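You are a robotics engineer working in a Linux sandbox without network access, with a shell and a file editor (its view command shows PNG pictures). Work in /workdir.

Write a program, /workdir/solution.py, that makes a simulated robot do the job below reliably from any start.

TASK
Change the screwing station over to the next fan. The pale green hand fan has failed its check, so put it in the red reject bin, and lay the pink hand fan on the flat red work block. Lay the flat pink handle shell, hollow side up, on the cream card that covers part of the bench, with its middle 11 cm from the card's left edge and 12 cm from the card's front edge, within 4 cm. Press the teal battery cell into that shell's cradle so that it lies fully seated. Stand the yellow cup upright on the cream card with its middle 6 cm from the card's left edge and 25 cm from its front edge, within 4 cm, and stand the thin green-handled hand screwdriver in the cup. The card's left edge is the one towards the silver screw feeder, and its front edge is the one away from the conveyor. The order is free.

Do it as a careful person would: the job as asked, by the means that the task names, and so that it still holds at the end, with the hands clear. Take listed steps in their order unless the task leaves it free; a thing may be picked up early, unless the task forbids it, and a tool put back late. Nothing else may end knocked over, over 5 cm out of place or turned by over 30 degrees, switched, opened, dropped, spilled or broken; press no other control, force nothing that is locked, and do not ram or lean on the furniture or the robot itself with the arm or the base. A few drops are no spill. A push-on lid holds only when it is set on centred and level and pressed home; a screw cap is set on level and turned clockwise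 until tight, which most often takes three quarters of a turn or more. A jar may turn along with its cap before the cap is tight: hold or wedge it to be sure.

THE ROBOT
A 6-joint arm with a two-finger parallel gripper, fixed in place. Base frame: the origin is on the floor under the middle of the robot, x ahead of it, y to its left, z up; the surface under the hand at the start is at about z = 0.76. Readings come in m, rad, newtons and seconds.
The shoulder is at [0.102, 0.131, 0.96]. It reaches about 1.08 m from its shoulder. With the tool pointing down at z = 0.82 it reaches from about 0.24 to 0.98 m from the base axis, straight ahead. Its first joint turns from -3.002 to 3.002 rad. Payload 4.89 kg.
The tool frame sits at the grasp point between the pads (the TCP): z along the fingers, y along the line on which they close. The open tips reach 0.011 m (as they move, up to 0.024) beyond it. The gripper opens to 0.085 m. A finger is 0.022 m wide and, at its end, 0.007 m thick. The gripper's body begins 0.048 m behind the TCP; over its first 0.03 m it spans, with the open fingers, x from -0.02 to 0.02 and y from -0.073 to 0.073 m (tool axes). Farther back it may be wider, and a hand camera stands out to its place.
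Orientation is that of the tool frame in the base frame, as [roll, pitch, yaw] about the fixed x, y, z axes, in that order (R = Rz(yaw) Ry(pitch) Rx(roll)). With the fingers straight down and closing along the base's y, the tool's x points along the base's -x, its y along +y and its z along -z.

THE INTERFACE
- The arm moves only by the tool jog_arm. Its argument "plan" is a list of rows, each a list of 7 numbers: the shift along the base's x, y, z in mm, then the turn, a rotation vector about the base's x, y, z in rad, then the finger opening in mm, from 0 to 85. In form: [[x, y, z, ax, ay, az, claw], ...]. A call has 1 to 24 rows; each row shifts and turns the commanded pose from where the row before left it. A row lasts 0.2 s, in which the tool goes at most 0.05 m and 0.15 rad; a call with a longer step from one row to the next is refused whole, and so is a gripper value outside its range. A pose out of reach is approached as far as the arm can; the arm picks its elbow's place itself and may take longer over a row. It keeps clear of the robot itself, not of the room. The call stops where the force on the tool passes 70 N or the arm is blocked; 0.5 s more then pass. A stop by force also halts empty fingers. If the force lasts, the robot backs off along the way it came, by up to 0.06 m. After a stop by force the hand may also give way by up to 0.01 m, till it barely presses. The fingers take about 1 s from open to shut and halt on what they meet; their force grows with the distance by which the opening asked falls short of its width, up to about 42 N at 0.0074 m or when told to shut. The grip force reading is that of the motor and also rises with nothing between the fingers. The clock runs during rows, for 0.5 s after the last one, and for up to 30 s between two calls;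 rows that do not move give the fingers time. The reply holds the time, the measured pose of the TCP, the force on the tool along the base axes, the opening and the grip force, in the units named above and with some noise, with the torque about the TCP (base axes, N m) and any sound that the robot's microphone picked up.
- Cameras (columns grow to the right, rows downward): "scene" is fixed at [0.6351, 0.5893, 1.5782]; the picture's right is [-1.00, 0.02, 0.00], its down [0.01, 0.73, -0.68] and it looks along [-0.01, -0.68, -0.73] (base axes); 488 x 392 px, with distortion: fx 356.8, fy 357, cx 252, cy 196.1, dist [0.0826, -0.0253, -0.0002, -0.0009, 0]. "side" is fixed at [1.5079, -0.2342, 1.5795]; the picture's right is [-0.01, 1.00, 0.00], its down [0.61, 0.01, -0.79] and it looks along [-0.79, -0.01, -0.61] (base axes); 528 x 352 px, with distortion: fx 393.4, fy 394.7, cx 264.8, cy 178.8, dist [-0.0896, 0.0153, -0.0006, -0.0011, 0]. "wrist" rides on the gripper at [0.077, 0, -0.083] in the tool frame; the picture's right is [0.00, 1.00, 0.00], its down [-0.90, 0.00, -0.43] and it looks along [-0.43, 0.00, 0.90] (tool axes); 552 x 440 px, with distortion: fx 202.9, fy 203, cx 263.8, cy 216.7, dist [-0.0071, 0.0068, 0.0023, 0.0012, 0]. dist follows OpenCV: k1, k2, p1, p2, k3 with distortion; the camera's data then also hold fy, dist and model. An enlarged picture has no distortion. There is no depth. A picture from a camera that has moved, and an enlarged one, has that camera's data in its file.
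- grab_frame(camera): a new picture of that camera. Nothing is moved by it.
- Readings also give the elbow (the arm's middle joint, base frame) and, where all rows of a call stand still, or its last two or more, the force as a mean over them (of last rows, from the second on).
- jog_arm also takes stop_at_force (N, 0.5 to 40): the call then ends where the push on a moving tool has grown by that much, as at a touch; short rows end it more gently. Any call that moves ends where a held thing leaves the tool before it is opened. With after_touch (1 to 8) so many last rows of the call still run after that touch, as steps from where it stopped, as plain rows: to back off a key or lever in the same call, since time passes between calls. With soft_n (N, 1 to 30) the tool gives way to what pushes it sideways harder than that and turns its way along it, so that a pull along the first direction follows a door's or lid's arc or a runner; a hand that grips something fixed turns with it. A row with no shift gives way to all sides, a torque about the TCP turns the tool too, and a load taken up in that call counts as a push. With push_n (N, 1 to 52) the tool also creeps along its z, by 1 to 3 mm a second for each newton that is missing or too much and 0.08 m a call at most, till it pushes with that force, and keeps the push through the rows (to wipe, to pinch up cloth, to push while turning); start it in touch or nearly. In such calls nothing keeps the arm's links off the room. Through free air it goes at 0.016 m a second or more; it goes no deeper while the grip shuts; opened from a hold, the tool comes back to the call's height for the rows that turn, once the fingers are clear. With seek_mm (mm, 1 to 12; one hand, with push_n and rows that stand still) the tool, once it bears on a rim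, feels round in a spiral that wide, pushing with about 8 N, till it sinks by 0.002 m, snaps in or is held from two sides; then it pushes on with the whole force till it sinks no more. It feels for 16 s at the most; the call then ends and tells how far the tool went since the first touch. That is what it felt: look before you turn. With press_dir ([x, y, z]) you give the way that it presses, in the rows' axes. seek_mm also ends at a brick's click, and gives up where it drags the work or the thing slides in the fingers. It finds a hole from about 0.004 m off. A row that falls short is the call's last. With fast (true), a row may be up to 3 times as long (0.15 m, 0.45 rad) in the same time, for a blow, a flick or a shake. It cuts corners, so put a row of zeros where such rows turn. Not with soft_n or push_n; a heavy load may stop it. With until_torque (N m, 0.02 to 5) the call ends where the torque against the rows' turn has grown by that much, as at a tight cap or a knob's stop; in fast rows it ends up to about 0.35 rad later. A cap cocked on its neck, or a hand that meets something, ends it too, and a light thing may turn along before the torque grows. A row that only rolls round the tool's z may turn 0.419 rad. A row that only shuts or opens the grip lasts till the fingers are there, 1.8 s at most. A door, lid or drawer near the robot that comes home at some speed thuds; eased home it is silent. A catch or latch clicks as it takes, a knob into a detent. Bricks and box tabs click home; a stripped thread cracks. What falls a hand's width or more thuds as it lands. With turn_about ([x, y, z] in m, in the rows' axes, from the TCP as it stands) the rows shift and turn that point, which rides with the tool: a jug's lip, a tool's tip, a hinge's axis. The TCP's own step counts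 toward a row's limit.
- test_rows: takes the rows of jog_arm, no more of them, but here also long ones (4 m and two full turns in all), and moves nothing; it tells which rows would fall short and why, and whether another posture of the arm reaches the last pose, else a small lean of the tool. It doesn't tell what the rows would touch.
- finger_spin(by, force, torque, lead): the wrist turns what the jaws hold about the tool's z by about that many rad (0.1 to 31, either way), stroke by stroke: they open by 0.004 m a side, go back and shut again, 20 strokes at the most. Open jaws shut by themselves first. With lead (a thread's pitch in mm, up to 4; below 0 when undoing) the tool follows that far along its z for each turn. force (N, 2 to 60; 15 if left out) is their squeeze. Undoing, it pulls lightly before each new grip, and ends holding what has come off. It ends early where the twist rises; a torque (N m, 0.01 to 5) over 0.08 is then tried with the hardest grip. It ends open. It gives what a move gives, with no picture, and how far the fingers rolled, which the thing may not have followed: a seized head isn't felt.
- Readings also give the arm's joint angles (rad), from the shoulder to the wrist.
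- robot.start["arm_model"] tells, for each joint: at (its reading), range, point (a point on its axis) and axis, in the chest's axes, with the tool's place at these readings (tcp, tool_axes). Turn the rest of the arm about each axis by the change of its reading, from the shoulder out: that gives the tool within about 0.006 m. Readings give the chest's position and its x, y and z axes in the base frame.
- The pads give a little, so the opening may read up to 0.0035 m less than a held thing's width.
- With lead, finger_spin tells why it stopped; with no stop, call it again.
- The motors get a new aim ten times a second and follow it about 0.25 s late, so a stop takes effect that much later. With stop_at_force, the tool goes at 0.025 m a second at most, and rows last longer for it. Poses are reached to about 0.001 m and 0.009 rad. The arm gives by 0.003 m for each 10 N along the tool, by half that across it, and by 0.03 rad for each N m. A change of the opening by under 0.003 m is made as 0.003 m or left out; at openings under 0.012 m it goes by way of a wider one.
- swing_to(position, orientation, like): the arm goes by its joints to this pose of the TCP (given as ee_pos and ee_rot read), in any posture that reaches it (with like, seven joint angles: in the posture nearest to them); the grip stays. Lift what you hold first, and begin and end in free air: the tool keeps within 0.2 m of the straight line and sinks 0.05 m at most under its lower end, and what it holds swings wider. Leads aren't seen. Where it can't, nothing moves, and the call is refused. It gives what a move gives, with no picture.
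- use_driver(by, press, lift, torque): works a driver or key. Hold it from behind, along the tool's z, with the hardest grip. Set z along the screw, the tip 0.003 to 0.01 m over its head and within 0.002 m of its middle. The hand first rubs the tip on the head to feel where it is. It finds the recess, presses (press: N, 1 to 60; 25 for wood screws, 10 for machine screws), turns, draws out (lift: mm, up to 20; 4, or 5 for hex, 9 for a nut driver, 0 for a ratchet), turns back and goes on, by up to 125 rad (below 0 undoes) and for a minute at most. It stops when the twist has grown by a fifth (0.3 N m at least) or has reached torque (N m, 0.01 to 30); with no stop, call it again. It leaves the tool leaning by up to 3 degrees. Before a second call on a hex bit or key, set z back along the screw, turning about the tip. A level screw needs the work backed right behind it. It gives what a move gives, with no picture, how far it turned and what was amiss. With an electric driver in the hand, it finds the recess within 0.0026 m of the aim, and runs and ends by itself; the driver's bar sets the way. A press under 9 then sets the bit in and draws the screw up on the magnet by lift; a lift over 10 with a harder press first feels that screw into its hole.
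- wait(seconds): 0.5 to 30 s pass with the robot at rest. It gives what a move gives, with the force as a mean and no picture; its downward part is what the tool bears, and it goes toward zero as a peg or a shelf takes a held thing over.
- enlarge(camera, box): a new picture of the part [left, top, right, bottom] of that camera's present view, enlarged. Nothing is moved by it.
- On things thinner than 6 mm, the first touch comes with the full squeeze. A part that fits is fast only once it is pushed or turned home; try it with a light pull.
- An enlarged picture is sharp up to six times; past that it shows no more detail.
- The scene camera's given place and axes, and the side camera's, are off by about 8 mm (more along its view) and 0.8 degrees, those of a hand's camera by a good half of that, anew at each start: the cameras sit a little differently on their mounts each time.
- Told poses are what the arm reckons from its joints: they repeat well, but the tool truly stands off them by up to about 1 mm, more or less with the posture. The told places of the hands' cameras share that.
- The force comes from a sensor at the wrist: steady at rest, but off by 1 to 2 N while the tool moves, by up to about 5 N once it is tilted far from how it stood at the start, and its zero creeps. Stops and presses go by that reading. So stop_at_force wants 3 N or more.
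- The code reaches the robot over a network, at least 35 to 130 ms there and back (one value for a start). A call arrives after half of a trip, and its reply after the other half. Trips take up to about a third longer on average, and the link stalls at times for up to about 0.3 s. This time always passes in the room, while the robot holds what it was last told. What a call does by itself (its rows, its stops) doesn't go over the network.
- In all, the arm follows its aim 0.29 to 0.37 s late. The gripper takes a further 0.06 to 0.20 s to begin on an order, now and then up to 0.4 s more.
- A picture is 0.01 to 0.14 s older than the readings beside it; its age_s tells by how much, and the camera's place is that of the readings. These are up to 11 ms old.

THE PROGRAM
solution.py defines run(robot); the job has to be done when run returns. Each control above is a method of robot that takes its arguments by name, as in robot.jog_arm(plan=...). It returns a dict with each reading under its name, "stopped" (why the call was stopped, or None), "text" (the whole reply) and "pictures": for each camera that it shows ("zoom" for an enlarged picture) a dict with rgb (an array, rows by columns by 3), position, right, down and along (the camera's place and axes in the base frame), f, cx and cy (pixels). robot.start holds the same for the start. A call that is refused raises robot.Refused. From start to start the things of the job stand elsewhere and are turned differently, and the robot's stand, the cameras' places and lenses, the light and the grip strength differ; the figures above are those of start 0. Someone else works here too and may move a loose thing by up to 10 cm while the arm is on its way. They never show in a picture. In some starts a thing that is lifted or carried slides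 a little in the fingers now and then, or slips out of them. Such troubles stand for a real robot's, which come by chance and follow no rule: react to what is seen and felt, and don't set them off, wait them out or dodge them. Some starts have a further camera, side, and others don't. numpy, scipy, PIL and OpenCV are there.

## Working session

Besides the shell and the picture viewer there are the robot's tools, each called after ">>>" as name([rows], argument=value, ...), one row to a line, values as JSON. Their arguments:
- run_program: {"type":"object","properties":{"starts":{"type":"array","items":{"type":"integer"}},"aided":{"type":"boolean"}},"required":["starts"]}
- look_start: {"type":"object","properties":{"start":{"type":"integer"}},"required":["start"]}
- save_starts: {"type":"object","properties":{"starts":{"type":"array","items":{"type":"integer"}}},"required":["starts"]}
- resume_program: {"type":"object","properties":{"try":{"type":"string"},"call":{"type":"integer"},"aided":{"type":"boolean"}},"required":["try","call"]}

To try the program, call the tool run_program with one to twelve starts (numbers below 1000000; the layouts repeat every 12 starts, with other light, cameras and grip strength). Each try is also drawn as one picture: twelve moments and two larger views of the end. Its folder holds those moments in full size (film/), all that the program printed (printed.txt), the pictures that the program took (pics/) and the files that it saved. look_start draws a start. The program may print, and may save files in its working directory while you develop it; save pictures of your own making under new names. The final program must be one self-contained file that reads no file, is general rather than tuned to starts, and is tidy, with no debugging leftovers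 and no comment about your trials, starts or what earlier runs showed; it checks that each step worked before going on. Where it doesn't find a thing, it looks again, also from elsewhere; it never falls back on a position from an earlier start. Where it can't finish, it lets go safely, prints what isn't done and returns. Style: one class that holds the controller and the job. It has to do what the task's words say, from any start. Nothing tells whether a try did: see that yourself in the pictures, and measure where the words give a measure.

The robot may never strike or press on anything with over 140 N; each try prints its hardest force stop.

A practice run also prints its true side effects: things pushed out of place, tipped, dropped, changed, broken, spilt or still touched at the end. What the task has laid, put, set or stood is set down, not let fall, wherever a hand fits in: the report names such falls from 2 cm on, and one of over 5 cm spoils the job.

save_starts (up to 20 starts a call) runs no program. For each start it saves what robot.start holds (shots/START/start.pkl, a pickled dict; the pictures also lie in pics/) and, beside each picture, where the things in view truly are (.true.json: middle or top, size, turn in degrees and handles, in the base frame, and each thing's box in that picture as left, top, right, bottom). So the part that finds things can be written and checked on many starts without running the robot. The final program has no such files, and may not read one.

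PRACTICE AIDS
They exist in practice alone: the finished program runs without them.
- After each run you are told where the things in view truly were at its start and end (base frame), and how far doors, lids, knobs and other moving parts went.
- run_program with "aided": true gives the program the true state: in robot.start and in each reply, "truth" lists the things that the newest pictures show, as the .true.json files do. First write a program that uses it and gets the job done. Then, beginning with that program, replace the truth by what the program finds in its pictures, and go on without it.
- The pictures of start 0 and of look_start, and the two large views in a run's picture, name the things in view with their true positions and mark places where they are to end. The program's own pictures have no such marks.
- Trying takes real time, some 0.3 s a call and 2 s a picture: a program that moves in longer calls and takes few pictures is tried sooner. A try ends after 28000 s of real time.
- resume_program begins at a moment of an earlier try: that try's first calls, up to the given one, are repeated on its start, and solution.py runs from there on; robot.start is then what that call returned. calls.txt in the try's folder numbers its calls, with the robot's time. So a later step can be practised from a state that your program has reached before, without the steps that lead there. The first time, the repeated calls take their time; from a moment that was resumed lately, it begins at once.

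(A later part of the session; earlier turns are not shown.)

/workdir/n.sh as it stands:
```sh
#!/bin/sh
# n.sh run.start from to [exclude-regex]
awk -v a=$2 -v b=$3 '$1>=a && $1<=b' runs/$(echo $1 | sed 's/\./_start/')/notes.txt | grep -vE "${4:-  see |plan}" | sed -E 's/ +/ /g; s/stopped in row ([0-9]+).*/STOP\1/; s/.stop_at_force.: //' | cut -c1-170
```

```bash
cd /workdir && for s in 72 74 75 78; do a=$(grep "pick shell" runs/021_start$s/notes.txt | head -1 | awk '{print $1}'); echo "== $s"; ./n.sh 021.$s $a 200 "  see |plan|SEE|still|locate" | grep -B2 -A4 -E "let_go|TROUBLE" | grep -vE "^--|truth [^s]|g 85" | cut -c1-105; done
```

```text
== 72
 77 169.2 jog 21 {4.5} [0.647, -0.4684, 0.8546] F [-0.3, -1.4, 3.8] g 34.0 0.04 18.0 STOP13
 77 169.2 held shell [0.669, -0.49, 0.819] 137.0 108 [19.3 0.2 43. ] 
 77 169.2 let_go
 78 170.3 jog 1 [0.6481, -0.4683, 0.8545] F [-0.9, -0.9, 3.0] g 54.0 0.054 0.2 
 78 170.3 truth shell [0.635, -0.452, 0.766] 134.0 180 MOVED 74
 79 172.2 jog 6 [0.6473, -0.4684, 0.9246] F [-0.5, -1.4, 2.1] g 54.0 0.054 0.1 
 79 172.2 STAGED
 95 197.7 jog 21 {4.5} [0.6403, -0.4604, 0.7851] F [-0.2, 0.6, 0.6] g 34.0 0.04 17.4 STOP14
 95 197.7 held shell [0.642, -0.462, 0.767] 135.0 180 [-2.4 0.1 18.1] 
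 95 197.7 let_go
 96 199.1 jog 1 [0.6403, -0.4604, 0.7851] F [-0.2, 0.7, 0.2] g 54.0 0.054 0.1 
 97 200.8 jog 5 [0.6402, -0.46, 0.825] F [0.5, 0.0, 0.0] g 54.0 0.054 0.1 
100 202.8 is_done shell False
114 236.1 jog 21 {4.5} [0.6486, -0.4576, 0.8498] F [2.0, 2.2, 1.4] g 34.0 0.04 17.5 STOP17
114 236.1 held shell [0.682, -0.449, 0.816] -165.0 65 [-21. 0.5 43.5] 
114 236.1 let_go
115 237.5 jog 1 [0.6486, -0.4575, 0.8498] F [2.5, 2.1, 1.2] g 54.0 0.054 0.0 
115 237.5 truth shell [0.641, -0.46, 0.766] -165.0 0 MOVED 66
116 239.4 jog 6 [0.6486, -0.4575, 0.9197] F [2.2, 1.2, 0.2] g 54.0 0.054 0.0 
== 74
 83 183.2 jog 21 {4.5} [0.674, -0.4958, 0.7877] F [0.4, 0.0, 1.1] g 34.0 0.0384 15.8 STOP12
 83 183.2 held shell [0.673, -0.497, 0.767] -165.0 1 [ 1.3 -0.9 20.7] 
 83 183.2 let_go
 84 184.6 jog 1 [0.674, -0.4958, 0.7876] F [0.1, 0.0, 0.5] g 54.0 0.0541 0.1 
 85 186.4 jog 5 [0.674, -0.4955, 0.8274] F [0.2, 0.0, -0.4] g 54.0 0.0541 0.0 
 88 190.1 is_done shell True
103 224.6 jog 21 {4.5} [0.6949, -0.4895, 0.8234] F [1.2, 2.0, -0.9] g 34.0 0.0401 20.8 STOP15
103 224.6 held shell [0.715, -0.484, 0.819] -165.0 108 [-4.8 0.1 20.8] 
103 224.6 let_go
104 226.0 jog 1 [0.6949, -0.4895, 0.8233] F [0.5, 1.8, -2.3] g 54.0 0.0544 0.9 
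104 226.0 truth shell [0.697, -0.489, 0.812] -165.0 126 MOVED 20
105 228.4 jog 8 [0.6949, -0.4898, 0.9236] F [0.2, 1.7, -2.5] g 54.0 0.0544 0.7 
105 228.4 truth shell [0.697, -0.489, 0.912] -165.0 126 MOVED 100
117 252.2 jog 7 {4.5} [0.6577, -0.4979, 0.7876] F [0.2, 0.3, 1.5] g 54.0 0.0541 0.2 STOP7
117 252.2 truth shell [0.659, -0.556, 0.766] -158.0 180 MOVED 55
117 252.2 TROUBLE the fingers met something on their way down
118 254.2 jog 6 [0.6577, -0.4981, 0.8476] F [-0.1, 0.1, 0.6] g 54.0 0.0541 0.0 
123 261.0 is_done shell False
136 291.1 jog 21 {4.5} [0.6824, -0.5036, 0.852] F [0.8, -0.3, 1.9] g 34.0 0.0401 19.7 STOP16
136 291.1 held shell [0.704, -0.525, 0.818] 135.0 72 [18.2 0.1 41.8] 
136 291.1 let_go
137 292.3 jog 1 [0.6824, -0.5036, 0.852] F [0.3, 0.2, 0.5] g 54.0 0.0541 0.0 
137 292.3 truth shell [0.669, -0.49, 0.766] 135.0 0 MOVED 72
138 294.2 jog 6 [0.6827, -0.5035, 0.9218] F [0.7, 0.3, 0.0] g 54.0 0.0541 0.0 
== 75
 78 176.0 jog 21 {4.5} [0.5946, -0.4201, 0.7874] F [0.0, 0.1, 0.8] g 34.0 0.0384 11.7 STOP12
 78 176.0 held shell [0.595, -0.421, 0.767] -105.0 1 [-0.7 0.7 20.4] 
 78 176.0 let_go
 79 177.2 jog 1 [0.5946, -0.4201, 0.7873] F [-0.1, 0.1, -0.3] g 54.0 0.0541 0.0 
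 80 178.9 jog 5 [0.5947, -0.4201, 0.8367] F [0.4, 0.3, -0.2] g 54.0 0.0541 0.1 
 83 182.3 is_done shell True
 97 212.3 jog 21 {4.5} [0.6027, -0.4283, 0.8529] F [-3.1, -1.2, 2.4] g 34.0 0.0401 14.7 STOP14
 97 212.3 held shell [0.624, -0.449, 0.819] 135.0 108 [18.2 0.6 41.2] 
 97 212.3 let_go
 98 213.7 jog 1 [0.6026, -0.4282, 0.8529] F [-3.6, 0.0, 1.4] g 54.0 0.0544 0.0 
 98 213.7 truth shell [0.589, -0.414, 0.766] 135.0 180 MOVED 73
 99 215.6 jog 6 [0.6027, -0.4284, 0.9223] F [-3.2, -0.5, 0.5] g 54.0 0.0544 0.0 
 99 215.6 STAGED
116 248.2 jog 21 {4.5} [0.6024, -0.4285, 0.8513] F [-2.6, 0.1, 2.9] g 34.0 0.0401 14.5 STOP14
116 248.2 held shell [0.624, -0.449, 0.818] -43.0 72 [17.7 0.7 41. ] 
116 248.2 let_go
117 249.4 jog 1 [0.6024, -0.4285, 0.8513] F [-2.8, 0.5, 1.3] g 54.0 0.0544 0.0 
117 249.4 truth shell [0.591, -0.415, 0.766] -45.0 0 MOVED 70
118 251.4 jog 6 [0.6028, -0.4288, 0.921] F [-2.5, -0.2, 0.8] g 54.0 0.0544 0.0 
== 78
 91 186.3 jog 21 {4.5} [0.6452, -0.4599, 0.7871] F [-0.2, -0.3, 1.2] g 34.0 0.0389 11.1 STOP12
 91 186.3 held shell [0.644, -0.46, 0.767] 105.0 2 [ 0.3 -1.2 20.1] 
 91 186.3 let_go
 92 187.6 jog 1 [0.6452, -0.4599, 0.787] F [-0.4, -0.4, 0.3] g 54.0 0.054 0.1 
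 93 189.3 jog 5 [0.6449, -0.4597, 0.8267] F [-0.2, -0.2, -0.4] g 54.0 0.054 0.0 
 96 191.7 is_done shell True
111 228.5 jog 21 {4.5} [0.6521, -0.431, 0.7943] F [-1.7, -0.3, -1.3] g 34.0 0.0401 17.6 STOP14
111 228.5 held shell [0.655, -0.42, 0.819] 77.0 108 [27.2 -0. -0.2] 
111 228.5 let_go
112 230.2 jog 1 [0.6521, -0.431, 0.7943] F [-2.3, -0.6, -2.4] g 54.0 0.0545 0.0 
112 230.2 truth shell [0.651, -0.44, 0.809] 73.0 131 MOVED 23
113 232.7 jog 9 [0.6521, -0.4308, 0.914] F [-2.0, -0.2, -3.6] g 54.0 0.0545 0.0 
113 232.7 truth shell [0.647, -0.465, 0.766] 74.0 180 MOVED 50
130 266.5 jog 21 {4.5} [0.6527, -0.4685, 0.8521] F [-1.6, 1.8, -0.9] g 34.0 0.0401 17.5 STOP14
130 266.5 held shell [0.674, -0.49, 0.818] -44.0 72 [18.3 -0.2 41.7] 
130 266.5 let_go
131 267.8 jog 1 [0.6527, -0.4685, 0.8522] F [-1.5, 1.6, -1.3] g 54.0 0.054 0.1 
131 267.8 truth shell [0.641, -0.456, 0.766] -45.0 0 MOVED 70
132 269.8 jog 6 [0.653, -0.4683, 0.9219] F [-1.2, 1.3, -1.6] g 54.0 0.054 0.1 
```

```bash
cd /workdir && ls && cat build.sh && wc -l p*.py && cat p5.py
```

```text
bak008
bak017
bak020
build.sh
c1.py
c2.py
cal.py
col.py
com.py
data.py
dev.py
devbase.py
devsol.py
e1.py
e2.py
e3.py
e4.py
e5.py
ed.py
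fake.py
fe.py
final.py
fing.py
fing2.py
fing3.py
lay.py
m0.npy
meas.py
mont.py
n.sh
o0.txt
o2.txt
p1.py
p1b.py
p2.py
p3.py
p4.py
p5.py
p6.py
pdev.py
pics
px1.py
px2.py
px3.py
px4.py
px5.py
px6.py
rc.py
ref.pkl
ref.py
rl.py
rl2.py
rl3.py
rl4.py
rm.py
rows.pkl
rp.py
rt.py
runs
sh.py
sh2.py
shells.pkl
shots
show.py
shrink.py
snap_old.py
solution.py
start0
t1.py
t2.py
t3.py
t4.py
t5.py
t6.py
tb.py
tb2.py
tf.py
tl.py
tp.py
tp1.txt
tp2.txt
ts.py
v
vlog.py
vmulti.py
vp.py
#!/bin/sh
cat p1.py p1b.py p2.py p3.py p4.py p5.py p6.py | grep -v 'self.dbg' > final.py
cat p1.py p1b.py p2.py p3.py p4.py p5.py p6.py pdev.py > devsol.py
if [ "$1" = dev ]; then cp devsol.py solution.py; else cp final.py solution.py; fi
  112 p1.py
  132 p1b.py
  107 p2.py
  155 p3.py
   56 p4.py
  175 p5.py
  655 p6.py
   75 pdev.py
    5 px1.py
    9 px2.py
   10 px3.py
   18 px4.py
   16 px5.py
    9 px6.py
 1534 total


# ---------------------------------------------------------------- the arm

SHOULDER = np.array([0.06, 0, 0.96])
STRETCH = 0.803
WRIST = make_body([box([-0.05, 0.16], [-0.06, 0.18], [-0.3, -0.185])])


@lru_cache(maxsize=None)
def hand_body(millimetres):
    return make_body(hand_solids(millimetres / 1000))


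def arm_posture(position, along):
    """For a tool at this place, pointing this way: the arm's stretch, and the pose without roll."""
    wrist = position - 0.242 * along - SHOULDER
    pan = np.arctan2(wrist[1], wrist[0]) - np.arcsin(0.134 / max(norm(wrist[:2]), 0.134))
    sideways = np.array([-np.sin(pan), np.cos(pan), 0])
    inward = unit(np.cross(sideways, along))
    return norm(wrist + 0.1 * inward - 0.134 * sideways), frame(position, inward, along)


def posture_of(tool):
    """The arm's stretch and the hand's roll."""
    stretch, unrolled = arm_posture(tool[:3, 3], tool[:3, 2])
    return stretch, heading(tool[:3, 0] @ unrolled[:3, :3])


def within_reach(tool, pivot=None):
    """The pose, leant outwards about a pivot as far as the arm needs."""
    pivot = tool[:3, 3] if pivot is None else pivot
    lean = about(pivot, 0.5 * unit(np.cross(pivot - SHOULDER, Z)))
    for _ in range(110):
        if posture_of(tool)[0] <= STRETCH:
            break
        tool = lean @ tool
    return tool


def straight_path(start, end, pace):
    """Poses from start to end that ease in and out and never roll the hand through its stop."""
    rolls = posture_of(start)[1], posture_of(end)[1]
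    turning = abs(rolls[1] - rolls[0]) + angle_between(start[:3, 2], end[:3, 2])
    count = 2 + int(1.4 * max(norm(end[:3, 3] - start[:3, 3]) / pace, turning / 8))
    path = []
    for share in np.linspace(0, 1, count + 1):
        share -= 0.08 * np.sin(2 * np.pi * share)
        between = start + share * (end - start)
        unrolled = arm_posture(between[:3, 3], unit(between[:3, 2]))[1]
        path.append(unrolled @ turn(np.interp(share, (0, 1), rolls) * Z))
    return path


def effort(start, end):
    """What it costs to roll from one pose to another and to lean there; endless beyond reach."""
    stretch, roll = posture_of(end)
    if not 0.2 < stretch < STRETCH or abs(roll) > 165:
        return np.inf
    sideways = end[:3, 2] @ unit(np.cross(end[:3, 3] - SHOULDER, Z))
    return (0.01 * abs(roll - posture_of(start)[1]) + 0.004 * abs(roll)
            + 0.03 * angle_between(end[:3, 2], -Z) + 8 * sideways ** 2)


def tightness(room):
    """What it costs to pass this close to something."""
    return np.inf if room < 0 else np.interp(room, (0, 0.005, 0.015, 0.028), (7, 1.5, 0.4, 0))


# ---------------------------------------------------------------- grips and goals

# The holds (cost, point, the way across and the width there), how far the tips go past the point,
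# and how much less than the width the fingers are asked for.
FAN_HOLDS = [(cost, (x, 0, 0.02), across, width) for cost, x in ((0, -0.014), (1.5, -0.032))
             for across, width in ((Y, 0.024), (Z, 0.04))]
BATTERY_HOLDS = [*((250 * abs(x), (x, 0, 0.009), Y, 0.018) for x in (0, -0.006, 0.006)),
                 *((4 + 100 * abs(y), (0, y, 0.013), X, 0.065) for y in (0, -0.006, 0.006))]
HOLDS = {
    "green fan": (FAN_HOLDS, 0.004, 0.012),
    "pink fan": (FAN_HOLDS, 0.011, 0.012),
    "shell": ([(60 * abs(x), (x, 0, 0.007), Y, 0.04) for x in (0, -0.03, 0.03)], 0.005, 0.006),
    "battery": (BATTERY_HOLDS, 0.005, 0.01),
    "screwdriver": ([(cost, (x, 0, 0.005), Y, 0.01) for cost, x in ((0, -0.056), (1.5, -0.064), (3, -0.048))],
                    0.004, 0.01),
    "cup": ([(0, (0, 0, 0.097), turn(yaw * Z)[:3, 0], 0.073) for yaw in range(0, 180, 20)], 0.022, 0.0055),
}
# How far the heavy end may sink when a fan slides in the fingers.
SAG = {"green fan": 0.06, "pink fan": 0.07}


def grips(name, pose, table, play, pitches):
    """The ways to take hold of a thing from above, with the fingers opened so much wider than it is."""
    holds, depth, squeeze = HOLDS[name]
    for (cost, point, across, width), side, pitch in product(holds, (1, -1), pitches):
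        across = side * pose[:3, :3] @ across
        if abs(across[2]) < 0.5:
            x = unit(np.cross(Z, across))
            tool = (frame(apply(pose, point), x, np.cross(x, across)) @ turn(pitch * Y)
                    @ shift((depth - tip_length(width)) * Z))
            lift = max(0, table + 0.001 - apply(tool, np.vstack(pads(width)))[:, 2].min())
            tool[2, 3] += lift
            yield SimpleNamespace(name=name, tool=tool, held=inv(tool) @ pose, origin=pose, width=width,
                                  shut=width - squeeze, wide=min(width + play, OPEN),
                                  cost=cost + (pitch / 14) ** 2 + 1500 * lift)


def lowered(name, rotation, pivot, place):
    """The thing, turned like this, with its pivot over a place and its lowest corner at that height."""
    offset = place - apply(rotation, pivot)
    offset[2] = place[2] - apply(rotation, KINDS[name].body.corners)[:, 2].min()
    return shift(offset) @ rotation


def lie_of(pose):
    """The way that a thing lies, without its place and its heading."""
    return turn(-heading(pose[:3, 0]) * Z) @ shift(-pose[:3, 3]) @ pose


def bin_goals(lie):
    """Poses in the bin. Dipping the head keeps the hand above the rim; leaning reaches a far bin."""
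    leans = [(0, 0, 0), (10, 0, 0.015), (15, 0, 0.022), (20, 25, 0.01), (30, 25, 0.015), (35, 25, 0.025)]
    for (lean, skew, across), side, way, along, dip in product(
            leans, (1, -1), (1, -1), (0, -0.012, 0.012), (4, 9, 14, 20, 28)):
        yaw = side * (way * (90 - skew) - 90)
        rotation = turn(side * lean * X) @ turn(yaw * Z) @ turn(dip * Y) @ lie
        place = np.array([0.003 + along, side * across, 0.004])
        yield (40 * abs(along) + (dip / 7) ** 2 + 0.3 * lean,
               lowered("green fan", rotation, KINDS["green fan"].middle, place))


FAN_PIVOT = np.array([0.018, -0.008, 0.02])
CRADLE = np.array([-0.015, 0, 0.002])
SEATED_TOP = 0.0188


def block_goals(lie):
    """Poses on the block: level, or head first for a fan that hangs steeply in the fingers."""
    return [(dip / 4, lowered("pink fan", turn(yaw * Z) @ turn(dip * Y) @ lie, FAN_PIVOT, 0.03 * Z))
            for yaw, dip in product(range(0, 360, 30), (0, 12, 24))]


def card_goals(lie):
    """Poses at a mark on the card, or a little beside it."""
    return [(200 * norm(offset), shift(offset) @ turn(yaw * Z) @ lie) for yaw, offset in
            product(range(0, 360, 30), 0.015 * np.array([0 * X, X, -X, Y, -Y]))]


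def turning_goals(lie):
    """An upturned shell stood on end, past upright, so that it tips over onto the mark; else as it lies."""
    on_end = [lowered("shell", turn(way * 108 * Y) @ lie, KINDS["shell"].middle, -0.04 * way * X)
              for way in (1, -1)]
    return [*((0, turn(yaw * Z) @ pose) for yaw, pose in product(range(0, 360, 20), on_end)),
            *((cost + 50, pose) for cost, pose in card_goals(lie))]


def cradle_goals(lie):
    return [(0, shift(CRADLE) @ turn(yaw * Z) @ lie) for yaw in (0, 180)]


def cup_goals(lie):
    """The screwdriver with its tip on the cup's floor and its shaft close to the rim."""
    return [(0, turn(yaw * Z) @ lowered("screwdriver", turn(67 * Y) @ lie, (0.0775, 0, 0.0045),
                                        np.array([0.012, 0, 0.004]))) for yaw in range(0, 360, 20)]


# The order of the job: each thing, what it goes into or onto, and its poses there.
STEPS = {
    "green fan": ("bin", bin_goals),
    "pink fan": ("block", block_goals),
    "shell": ("card", card_goals),
    "battery": ("shell", cradle_goals),
    "cup": ("card", card_goals),
    "screwdriver": ("cup", cup_goals),
}
FROM_LEFT_AND_FRONT = {"shell": (0.11, 0.12), "cup": (0.06, 0.25)}
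```

```bash
cd /workdir && cat p6.py
```

```text
# ---------------------------------------------------------------- the controller and the job

class Changeover:
    """Drives the robot through the job.

    A step that goes wrong raises RuntimeError and is tried anew at once. One that finds no thing
    or no free way raises LookupError and is put off until the other steps are done.
    """

    def __init__(self, robot):
        self.robot = robot
        self.mishaps = (RuntimeError, LookupError, robot.Refused)
        self.reading = robot.start
        self.opening = OPEN
        self.camera = CAMERA
        self.lens = make_view(robot.start["pictures"]["wrist"])
        self.table = 0.76
        self.card = None
        self.poses, self.scores, self.last_seen = {}, {}, {}
        self.sure = set()
        self.grip = None
        self.pressed = self.upturned = False
        self.attempts, self.troubles = [], {}

    # ------------------------------------------------------------ moving

    @property
    def tool(self):
        pose = shift(self.reading["ee_pos"])
        pose[:3, :3] = Rotation.from_euler("xyz", self.reading["ee_rot"]).as_matrix()
        return pose

    def jog(self, rows, **options):
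        """Run rows of shifts and turns; tell whether something stopped them."""
        for first in range(0, len(rows), 24):
            plan = [[*map(float, row), float(1000 * self.opening)] for row in rows[first:first + 24]]
            self.reading = self.robot.jog_arm(plan=plan, **options)
            if self.grip and self.reading["grip_width"] < (2 * self.grip.shut + self.grip.width) / 3:
                name, self.grip = self.grip.name, None
                self.last_seen[name] = self.tool[:3, 3]
                raise RuntimeError(f"the {name} slipped out of the fingers")
            if self.reading["stopped"]:
                return True
        return False

    def follow(self, path, **options):
        rows = []
        for before, after in zip([self.tool, *path], path):
            step = 1000 * (after[:3, 3] - before[:3, 3])
            spin = Rotation.from_matrix(after[:3, :3] @ before[:3, :3].T).as_rotvec()
            parts = 1 + int(max(norm(step) / 49, norm(spin) / 0.147))
            rows += [np.r_[step, spin] / parts] * parts
        stopped = self.jog(rows, **options)
        if stopped and not options:
            raise LookupError(f"no free way was found, the arm was {self.reading['stopped']}")
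        return stopped

    def set_fingers(self, opening):
        self.opening = opening
        self.jog([np.zeros(6)])

    def lower(self, tool, beyond=0.0):
        """Go down to a pose, slowly at the end, and stop at a touch; tell whether there was one."""
        height = self.tool[2, 3] - tool[2, 3]
        slow = min(0.006, height)
        heights = [*np.linspace(height, slow, 6)[1:],
                   *np.linspace(slow, -beyond, 3 + min(int(1000 * beyond), 16))[1:]]
        force = self.reading["wrist_force"][2]
        stopped = self.follow([within_reach(shift(h * Z) @ tool) for h in heights], stop_at_force=4.5)
        return stopped or self.reading["wrist_force"][2] > force + 3

    def room(self, tool, opening, grip=None, ignore=(), sag=0.0):
        """The least gap between the things that stand about and the hand with its load."""
        bodies = [(hand_body(round(1000 * opening)), tool),
                  (WRIST, arm_posture(tool[:3, 3], tool[:3, 2])[1])]
        if grip:
            bodies.append((KINDS[grip.name].body, shift((0.01 - sag) * Z) @ tool @ grip.held))
        return min((clearance(body, pose, KINDS[name].body, self.poses[name])
                    for body, pose in bodies for name in self.poses if name not in ignore), default=1)

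    def in_free_air(self, tool):
        if not self.grip:
            return self.room(tool, OPEN) > 0.028
        return self.room(tool, self.grip.width, self.grip, sag=SAG.get(self.grip.name, 0)) > 0.028

    def clear_above(self, tool, least=0.0):
        """The pose, raised until the hand and its load are in free air, above whatever is not yet found."""
        if self.grip:
            lowest = apply(tool @ self.grip.held, KINDS[self.grip.name].body.corners)[:, 2].min()
            unknown = [KINDS[name].body.high[2] for name in KINDS if name not in (*self.poses, self.grip.name)]
            least = max(least, self.table + max(unknown, default=0) + 0.03 - lowest)
        for height in np.arange(least, least + 0.25, 0.01):
            raised = within_reach(shift(height * Z) @ tool)
            if self.in_free_air(raised):
                break
        return raised

    def rise(self, least=0.04):
        """Go straight up into free air."""
        start = self.tool
        height = self.clear_above(start, least)[2, 3] - start[2, 3]
        shares = np.linspace(0, 1, 4 + int(height / 0.018))[1:] ** 1.5
        self.follow([within_reach(shift(share * height * Z) @ start) for share in shares])

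    def travel(self, end):
        """Go to a pose over all that is in the way: low with a load, high without."""
        start = self.tool
        path = straight_path(start, end, 0.03 if self.grip else 0.045)
        heights = np.array([self.clear_above(pose)[2, 3] for pose in path])
        if not self.grip and norm((end - start)[:2, 3]) > 0.12:
            heights = np.maximum(heights, self.table + 0.2)
        apart = abs(np.subtract.outer(range(len(path)), range(len(path))))
        heights = (heights - 0.025 * np.maximum(apart - 1, 0)).max(1)
        self.follow([*(within_reach(shift((height - pose[2, 3]) * Z) @ pose)
                       for pose, height in zip(path, heights)), end])

    def go_over(self, point, height, roll=0.0):
        """Hold the hand over a point of the bench, to look at it."""
        point = np.r_[point[:2], self.table]
        if not self.grip:
            self.opening = OPEN
        self.travel(within_reach(arm_posture(point + height * Z, -Z)[1] @ turn(roll * Z), point))

    # ------------------------------------------------------------ looking

    def picture(self, points=None):
        """A wrist picture, enlarged round some points if these are given, with the hand masked."""
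        if points is None:
            picture = self.robot.grab_frame(camera="wrist")["pictures"]["wrist"]
        else:
            pixels = project(posed(self.lens, self.tool @ self.camera), points)
            size = np.array(self.lens.hidden.shape[::-1])
            low = np.clip(pixels.min(0) - 12, 0, size - 92)
            high = np.clip(pixels.max(0) + 12, low + 92, size)
            reply = self.robot.enlarge(camera="wrist", box=[int(edge) for edge in (*low, *high)])
            picture = reply["pictures"]["zoom"]
        view = make_view(picture)
        view.tool = view.pose @ inv(CAMERA)
        view = posed(view, view.tool @ self.camera)
        hand = placed(view.tool, hand_solids(min(self.reading["grip_width"], OPEN))[:-1])
        view.hidden = view.hidden | grow(silhouette(view, hand), 1 + view.f / 200)
        return in_colours(view, self.card.white) if self.card else view

    def pixels_of(self, view, name):
        """The pixels that may show a thing, and those in which something may stand before it."""
        kind = KINDS[name]
        base = max(self.poses[name][2, 3], self.table) if name in self.poses else self.table
        level = base + min(kind.middle[2] + 0.004, 0.02)
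        solids = placed(view.tool @ self.grip.held, KINDS[self.grip.name].shown) if self.grip else []
        for other, pose in self.poses.items():
            if other not in (name, "block") and (name, other) != ("battery", "shell"):
                alike = KINDS[other].colours[0] == kind.colours[0]
                solids += [solid if alike else np.maximum(solid, [-9, -9, level])
                           for solid in placed(pose, KINDS[other].shown)
                           if alike or solid[:, 2].max() > level]
        hidden = view.hidden | grow(silhouette(view, solids), 2)
        return mask_of(view, kind, hidden, kind.length * view.f / (view.pose[2, 3] - self.table)), hidden

    def support(self, name, places):
        """The height of what the thing would rest on at each of these places."""
        if name == "block" or "block" not in self.poses:
            return self.table
        top = KINDS["block"].body.high
        return self.table + top[2] * (abs(apply(inv(self.poses["block"]), places)) < top)[:, :2].all(1)

    def on_bench(self, name, point):
        """Tell whether a place is in the work area: before the belt and clear of the switch box."""
        depth, side = apply(inv(self.card.frame), point)[:2] / self.card.size
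        if name == "feeder":
            return abs(depth) < 0.56 and norm(point[:2]) < 1.3
        rightmost = -0.15 if depth > 0 else -0.5
        return -2 < depth < 0.5 and side * self.card.left > rightmost and norm(point[:2]) < 1.3

    def stands(self, name):
        return name in self.poses and abs(self.poses[name][2, 0]) > 0.5

    def note(self, name, pose, score):
        self.poses[name], self.scores[name] = pose, score
        self.last_seen[name] = apply(pose, KINDS[name].middle)

    def forget(self, name):
        self.poses.pop(name, None)
        self.sure.discard(name)

    def update(self, view, name, wanted=False, leeway=0.0):
        """Bring what is known of a thing up to date from a picture; tell whether it shows the thing."""
        kind, known = KINDS[name], self.poses.get(name)
        if name == "screwdriver" and self.stands(name) and not wanted:
            return False
        mask, hidden = self.pixels_of(view, name)
        share = 0 if known is None else share_in_view(view, kind, hidden, known)
        match = likeness(view, kind, mask, hidden, known) if share > 0.3 else 0
        if name in self.sure and not wanted and (match > 0.68 or share < 0.4):
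            return match > 0.68
        pose, score = detect(view, kind, mask, hidden, self.table, lambda places: self.support(name, places),
                             lambda point: self.on_bench(name, point), [known] if match else [])
        gone = share > 0.6 and match < 0.25 or share > 0.4 and score > 0.62 and match < score - 0.15
        if score and share_in_view(view, kind, hidden, pose) > 0.6:
            enough = (0.68 if wanted else 0.62) - leeway
            if name in self.sure and not gone:
                enough = 0.5 if norm(apply(pose, kind.middle) - self.last_seen[name]) < 0.03 else 1
            if score > enough and (known is None or gone or score > self.scores[name] - 0.2 * wanted):
                self.note(name, tip_first(view, pose) if name == "screwdriver" else pose, score)
                return True
        if gone:
            self.forget(name)
        return not gone and match > 0.68

    def look(self, wanted=None, closely=True, leeway=0.0):
        """Look round, or closely at one thing; tell whether that thing was seen."""
        enlarged = closely and wanted in self.poses
        view = self.picture(apply(self.poses[wanted], KINDS[wanted].around) if enlarged else None)
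        seen = [name for name in KINDS if not (self.grip and name == self.grip.name)
                and self.update(view, name, closely and name == wanted, leeway * (name == wanted))]
        return wanted in seen

    def still_there(self, name):
        """Tell whether the little that shows of a thing past the hand is where it should be."""
        if name not in self.poses:
            return False
        kind, pose = KINDS[name], self.poses[name]
        view = self.picture(apply(pose, kind.around))
        mask, hidden = self.pixels_of(view, name)
        showing = silhouette(view, placed(pose, kind.shown)) & ~hidden
        return showing.sum() < 1000 or likeness(view, kind, mask, hidden, pose) > 0.55

    def inspect(self, name, leeway=0.0):
        """Go over the place where a thing is thought to be; tell whether it is there."""
        for _ in range(3):
            if name not in self.poses:
                break
            middle = self.last_seen[name]
            self.go_over(middle, 0.14 + 1.3 * KINDS[name].body.high[2])
            if not self.look(name, leeway=leeway):
                self.forget(name)
                self.look(name, False, leeway)
            elif norm(self.last_seen[name] - middle) < 0.03:
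                self.sure.add(name)
                return True
        return False

    def locate(self, name):
        """Find a thing: where it was, then round there, then all along the bench, then less strictly."""
        if self.inspect(name):
            return
        near = self.last_seen.get(name, self.tool[:3, 3])
        places = apply(self.card.frame, box([-0.4, -0.1], np.arange(-0.3, 1.3, 0.3), [0]))
        places = [place for place in places if 0.3 < norm((place - SHOULDER)[:2]) < 1.05]
        places.sort(key=lambda place: norm((place - near)[:2]))
        for leeway, place in product((0, 0.14), [near, *places]):
            self.forget(name)
            self.go_over(place, 0.28)
            if self.look(name, False, leeway) and self.inspect(name, leeway):
                return
        self.forget(name)
        raise LookupError(f"the {name} is nowhere to be seen")

    # ------------------------------------------------------------ getting to know the bench

    def find_card(self):
        """Look at pale patches from above until one is the whole card; return that picture."""
        views = [make_view(picture) for picture in self.robot.start["pictures"].values()]
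        spots = [spot for rank in zip(*(pale_spots(view, self.table) for view in views)) for spot in rank]
        for spot in [*spots, *(apply(turn(yaw * Z), 0.75 * X) for yaw in (-45, 0, 45))]:
            place = spot - 0.1 * unit(spot * [1, 1, 0])
            for height in (0.34, 0.34, 0.37, 0.4):
                self.go_over(place, height)
                view = self.picture()
                card = measure_card(view, self.table)
                if card is None:
                    break
                if card.whole and norm((card.frame[:3, 3] - place)[:2]) < 0.04:
                    self.card = card
                    return view
                place = card.frame[:3, 3]
        raise LookupError("the card is nowhere to be seen")

    def calibrate_camera(self):
        """Find how the camera sits on its mount, from the dark finger pads seen against the card."""
        for roll in (0, 60, -60, 120):
            tool = arm_posture(self.card.bare + 0.06 * Z, -Z)[1] @ turn(roll * Z) @ shift(0.04 * X)
            self.travel(within_reach(tool))
            fingers = pads(self.reading["grip_width"])
            view = self.picture(apply(self.tool, box([-0.02, 0.02], [-0.058, 0.058], [-0.026, 0.011])))
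            view, nothing = posed(view, np.eye(4)), np.zeros_like(view.hidden)
            grey = cv2.GaussianBlur(view.rgb.mean(2), (0, 0), 0.7)
            dark = grey < 0.55 * np.percentile(grey, 60)
            edges = mask_edges(dark, nothing)

            def mount(values):
< truncated lines 293-348 >
            return False
        return (abs(inv(self.poses["shell"]) @ self.poses[name])[:2, 3] < [0.06, 0.024]).all()

    # ------------------------------------------------------------ picking and putting

    def way_down(self, tool, grip, loaded, ignore, allowance=0.0):
        """What it costs, for want of room, to come straight down to a pose."""
        wrist = apply(arm_posture(tool[:3, 3], tool[:3, 2])[1], WRIST.corners)
        camera = apply(tool, hand_solids(grip.wide)[-1])
        room = min(*wrist[:, 2], *camera[:, 2]) - self.table
        for height in (0, 0.02, 0.05, 0.09):
            raised = within_reach(shift(height * Z) @ tool)
            room = min(room, allowance + self.room(raised, grip.wide, grip if loaded else None, ignore))
            if room < 0:
                break
        return tightness(room)

    def plan(self, choices, goals):
        """The best of these grips, and the tool's pose when it has the thing at the best of these goals."""
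        pairs = [(grip, cost, goal @ inv(grip.held)) for grip in choices for cost, goal in goals]
        pairs = [(grip.cost + cost + effort(grip.tool, tool), grip, tool) for grip, cost, tool in pairs]
        best, least = None, np.inf
        for cost, grip, tool in sorted(pairs, key=lambda pair: pair[0]):
            if cost >= least:
                break
            hollow = {"shell", "cup"} & {STEPS[grip.name][0]}
            cost += self.way_down(tool, grip, True, {grip.name, *hollow})
            if cost < least:
                best, least = (grip, tool), cost
        if best is None:
            raise RuntimeError("there is no clear way to bring it there")
        return best

    def goals(self, name, origin):
        home = self.home(name)
        make_goals = turning_goals if name == "shell" and self.upturned else STEPS[name][1]
        return [(cost, home @ goal) for cost, goal in make_goals(lie_of(origin))]

    def choose_grip(self, name):
        """The best grip with room to spare, or else one that has to feel its way past a neighbour."""
        pose, ignore = self.poses[name], {"shell"} if self.on_shell(name) else ()
        pitches = (-50, -43, 0, 43, 50) if name == "shell" and self.upturned else range(-30, 31, 10)
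        for play, allowance in ((0.014, 0), (0.007, 0.005), (0.007, 0.012)):
            choices = []
            for grip in grips(name, pose, self.table, play, pitches):
                grip.cost += effort(self.tool, grip.tool)
                if grip.cost < np.inf:
                    grip.cost += self.way_down(grip.tool, grip, False, ignore, allowance)
                if grip.cost < np.inf:
                    choices.append(grip)
            if choices:
                return self.plan(choices, self.goals(name, pose))[0]
        raise RuntimeError("the fingers cannot get at it")

    def approach(self, name):
        """Bring the fingers to just above a thing, with an eye on it; return the grip to take."""
        grip = self.choose_grip(name)
        for _ in range(5):
            self.travel(self.clear_above(grip.tool, 0.07))
            if not self.look(name):
                self.locate(name)
            before, grip = grip, self.choose_grip(name)
            if norm((grip.origin - before.origin)[:3, 3]) < 0.008:
                self.opening = grip.wide
                self.travel(self.clear_above(grip.tool, 0.03))
                self.set_fingers(grip.wide)
                if self.still_there(name):
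                    return grip
                self.locate(name)
                grip = self.choose_grip(name)
        raise RuntimeError("it is not under the fingers when they come close")

    def pick(self, name):
        """Take hold of a thing and lift it. For a thin one the tips go right down to the bench."""
        grip = self.approach(name)
        self.lower(grip.tool, 0.003 * (grip.width < 0.012))
        if self.tool[2, 3] > grip.tool[2, 3] + (0.012 if self.on_shell(name) else 0.003):
            raise RuntimeError("the fingers met something on their way down")
        self.set_fingers(grip.shut)
        if abs(self.reading["grip_width"] - grip.width) > 0.004:
            self.set_fingers(grip.wide)
            raise RuntimeError("the fingers did not close on it as they should")
        self.grip = grip
        self.forget(name)
        self.rise(0.03)

    def check_load(self):
        """See how the load sits in the fingers, if it is wide enough to show; tell whether it has slid."""
        grip, kind = self.grip, KINDS[self.grip.name]
        if grip.width < 0.02:
            return False
        view = self.picture(apply(self.tool @ grip.held, kind.around))
        hidden = view.hidden | silhouette(view, [apply(view.tool, np.vstack(pads(grip.width)))])
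        mask = mask_of(view, kind, view.hidden, kind.length * pixels_per_metre(view, view.tool[:3, 3]))
        for name in {"feeder", "block"} & self.poses.keys():
            backdrop = silhouette(view, placed(self.poses[name], KINDS[name].shown))
            hidden |= backdrop & mask & ~view.masks[kind.colours[0]]
        edges = mask_edges(mask, hidden)

        def slid(values):
            return shift([values[0], 0, values[1]]) @ turn(values[2] * Y) @ grip.held

        def fit(held):
            return likeness(view, kind, mask, hidden, view.tool @ held)

        if len(edges[0]) < 10:
            return False
        spread, guesses = [0.008, 0.2 * kind.body.high[2], 12], [(0, 0), (0, -20), (0, 20)]
        if grip.name in SAG:
            guesses += product((0, 0.02), -np.sign(grip.held[0, 0]) * np.array([40, 55, 70]))
        held = max((slid(fit_outline(view, edges, hidden,
                                     lambda values: placed(view.tool @ slid(values), kind.shown),
                                     [0, sunk, tilt], spread)) for sunk, tilt in guesses), key=fit)
        self.dbg = '%.2f %.2f' % (fit(grip.held), fit(held)); self.dbg2 = held
        if fit(held) < max(fit(grip.held) + 0.11, 0.72):
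            return False
        grip.held = held
        return True

    def viewpoint(self, name, tool):
        """A pose close to this one from which the camera sees a thing past the hand and its load."""
        parts = [*hand_solids(self.grip.width)[:-1], *placed(self.grip.held, KINDS[self.grip.name].shown)]
        hidden = grow(self.lens.hidden | silhouette(posed(self.lens, self.camera), parts), 3)
        ahead = unit(np.cross(tool[:3, 1], Z))

        def merit(pose):
            view = posed(self.lens, pose @ self.camera)
            share = share_in_view(view, KINDS[name], hidden, self.poses[name])
            return max(share, 0.5) - norm((pose - tool)[:3, 3])

        poses = [shift(step * ahead + up * Z) @ tool
                 for step, up in product(np.arange(-0.12, 0.13, 0.03), (0, 0.03, 0.06))]
        free = [pose for pose in poses if posture_of(pose)[0] < STRETCH and self.in_free_air(pose)]
        return max([tool, *free], key=merit)

    def aim(self, goals=None):
        """The tool's pose with the load at the best of its goals."""
        self.grip.tool = self.tool
        return self.plan([self.grip], goals or self.goals(self.grip.name, self.grip.origin))[1]

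    def put(self, goals=None):
        """Carry the load to its place, lower it until it is borne there, and let go."""
        home, sag = STEPS[self.grip.name][0], SAG.get(self.grip.name, 0)
        hover = 0.027 + sag
        for slack in (0.012, 0.02, 0.028):
            if home in KINDS and not goals:
                self.travel(self.viewpoint(home, self.clear_above(self.aim(), hover)))
                if not (self.look(home) or self.still_there(home)):
                    self.locate(home)
            for _ in range(3):
                tool = self.aim(goals)
                self.travel(self.clear_above(tool, hover))
                if not self.check_load():
                    break
            borne = self.lower(tool, 0.014) or self.lower(self.tool, 0.014)
            if slack < self.tool[2, 3] - tool[2, 3] < 0.7 * sag:
                # A drooping head has touched first: a little more force swings the handle down.
                self.follow(straight_path(self.tool, tool, 0.005), stop_at_force=11)
            if borne and self.tool[2, 3] < tool[2, 3] + slack:
                return self.let_go()
            self.rise(0.03)
            self.check_load()
        raise RuntimeError("it did not come to rest where it should")

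    def let_go(self):
        grip, self.grip = self.grip, None
        self.note(grip.name, self.tool @ grip.held, 0.0)
        self.sure.add(grip.name)
        between_walls = grip.name == "battery"
        self.set_fingers(grip.width + 0.004 if between_walls else grip.wide)
        self.rise()

    def recover(self):
        """After a mishap: put a load back where it came from, or else straight down, and stand clear."""
        with suppress(*self.mishaps):
            self.rise()
            if self.grip:
                self.put([(cost, shift(self.grip.origin[:3, 3]) @ goal)
                          for cost, goal in card_goals(lie_of(self.grip.origin))])
        with suppress(*self.mishaps):
            if self.grip:
                self.lower(shift((self.table - self.tool[2, 3]) * Z) @ self.tool)
                self.let_go()

    # ------------------------------------------------------------ the steps

    def press_battery(self):
        """Push the cell home with the shut finger tips, and feel whether it lies as low as it should."""
        pose = self.poses["battery"]
        top = np.r_[pose[:2, 3], self.table + SEATED_TOP + tip_length(0)]

        def cost(option):
            return effort(self.tool, option) + tightness(self.room(option, 0, ignore=("battery", "shell")))

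        tool = min((frame(top, side * pose[:3, 0], -Z) for side in (1, -1)), key=cost)
        self.opening = 0.0
        self.travel(self.clear_above(tool, 0.02))
        self.set_fingers(0.0)
        if self.lower(tool, 0.004) and self.tool[2, 3] < top[2] + 0.009:
            self.jog([np.zeros(6)] * 10, push_n=28)
            self.pressed = abs(self.tool[2, 3] - top[2]) < 0.002
        self.rise()

    def find_at_cup(self, roll):
        """Look from two sides for the screwdriver in the cup or across its rim; tell whether it is there.

        The camera is rolled to the far side, so that the green belt is not behind the green handle.
        """
        cup, kind = self.home("screwdriver")[:3, 3], KINDS["screwdriver"]
        space = rounded(Z, [(0.1, 0.08), (0.16, 0.08)], [cup])
        heights = cup[2] + np.arange(0, 0.17, 0.001)
        sights, rays = [], []
        for side in (-0.07, 0.07):
            self.go_over(cup + side * unit(np.cross(cup - SHOULDER, Z)), 0.27, roll)
            view = self.picture(space)
            handle = small_parts(view.masks["green"], 0.0012 * pixels_per_metre(view, cup + 0.12 * Z) ** 2)
            handle = largest_part(handle & silhouette(view, [space]) & ~view.hidden)
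            if not handle.any():
                return False
            sights.append((view, handle))
            middle = [ndimage.center_of_mass(handle)[::-1]]
            rays.append(np.vstack([on_plane(view, middle, height) for height in heights]))
        middle = np.mean(rays, axis=0)[norm(rays[0] - rays[1], axis=1).argmin()]
        low = middle[2] < cup[2] + 0.085
        if low and norm((middle - cup)[:2]) > 0.03:
            return False

        def fit(pose):
            return np.mean([likeness(view, kind, handle, view.hidden, pose) for view, handle in sights])

        pose = max((shift(middle) @ turn(yaw * Z) @ turn(pitch * Y) @ shift(-kind.middle)
                    for yaw, pitch in product(range(0, 360, 4), (-60,) if low else (0, 60))), key=fit)
        self.dbg = '%.2f %s' % (fit(pose), (middle - cup).round(3))
        if fit(pose) < 0.45:
            return False
        self.note("screwdriver", tip_first(view, pose), 0.0)
        self.sure.add("screwdriver")
        return True

    def is_done(self, name):
        """Look whether a thing is where it belongs."""
        home = self.home(name)
        if name == "screwdriver" and norm((self.last_seen.get(name, 0) - home[:3, 3])[:2]) < 0.15:
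            roll = np.copysign(135, posture_of(self.tool)[1])
            if self.find_at_cup(roll) or self.find_at_cup(-roll):
                return self.stands(name)
            self.forget(name)
        self.locate(name)
        if self.on_shell(name):
            self.look("shell")
        pose = inv(self.poses.get(STEPS[name][0], home)) @ self.poses[name]
        if name == "green fan":
            return (abs(apply(pose, KINDS[name].middle)) < [0.1, 0.06, 0.08]).all()
        if name == "pink fan":
            return norm(apply(pose, FAN_PIVOT)[:2]) < 0.03
        if name == "battery":
            lies = (abs(pose[:2, 3] - CRADLE[:2]) < [0.009, 0.003]).all() and abs(pose[1, 0]) < 0.08
            if lies and not self.pressed:
                self.press_battery()
                return self.pressed and self.is_done(name)
            self.pressed = lies
            return lies
        if name == "shell":
            view = self.picture(apply(self.poses[name], KINDS[name].around))
            self.upturned = not shows_ribs(view, self.poses[name])
            return not self.upturned and norm(pose[:2, 3]) < 0.025
        return name == "cup" and norm(pose[:2, 3]) < 0.025

    def see_to(self, name):
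        """Bring a thing to its place unless it is there; return what is amiss, if anything."""
        trouble = self.troubles.get(name) or "it does not stay where it was put"
        for attempts_left in range(4, -1, -1):
            try:
                if self.is_done(name):
                    return None
                if not attempts_left or self.attempts.count(name) == 7:
                    break
                self.attempts.append(name)
                self.pick(name)
                self.put()
            except self.mishaps as error:
                trouble = str(error)
                self.recover()
                if isinstance(error, LookupError):
                    break
        return trouble

    def run(self):
        """Go through the steps, and through them again until a whole round finds nothing left to do."""
        try:
            self.survey()
        except self.mishaps as error:
            print(f"Nothing is done: {error}.")
            return self.recover()
        for _ in range(3):
            attempts_before = len(self.attempts)
            for name, (home, _) in STEPS.items():
                self.troubles[name] = f"nor is the {home}" if self.troubles.get(home) else self.see_to(name)
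            if len(self.attempts) == attempts_before:
                break
        for name, trouble in self.troubles.items():
            if trouble:
                print(f"Not done: the {name} is not in its place ({STEPS[name][0]}); {trouble}.")


def run(robot):
    Changeover(robot).run()
```

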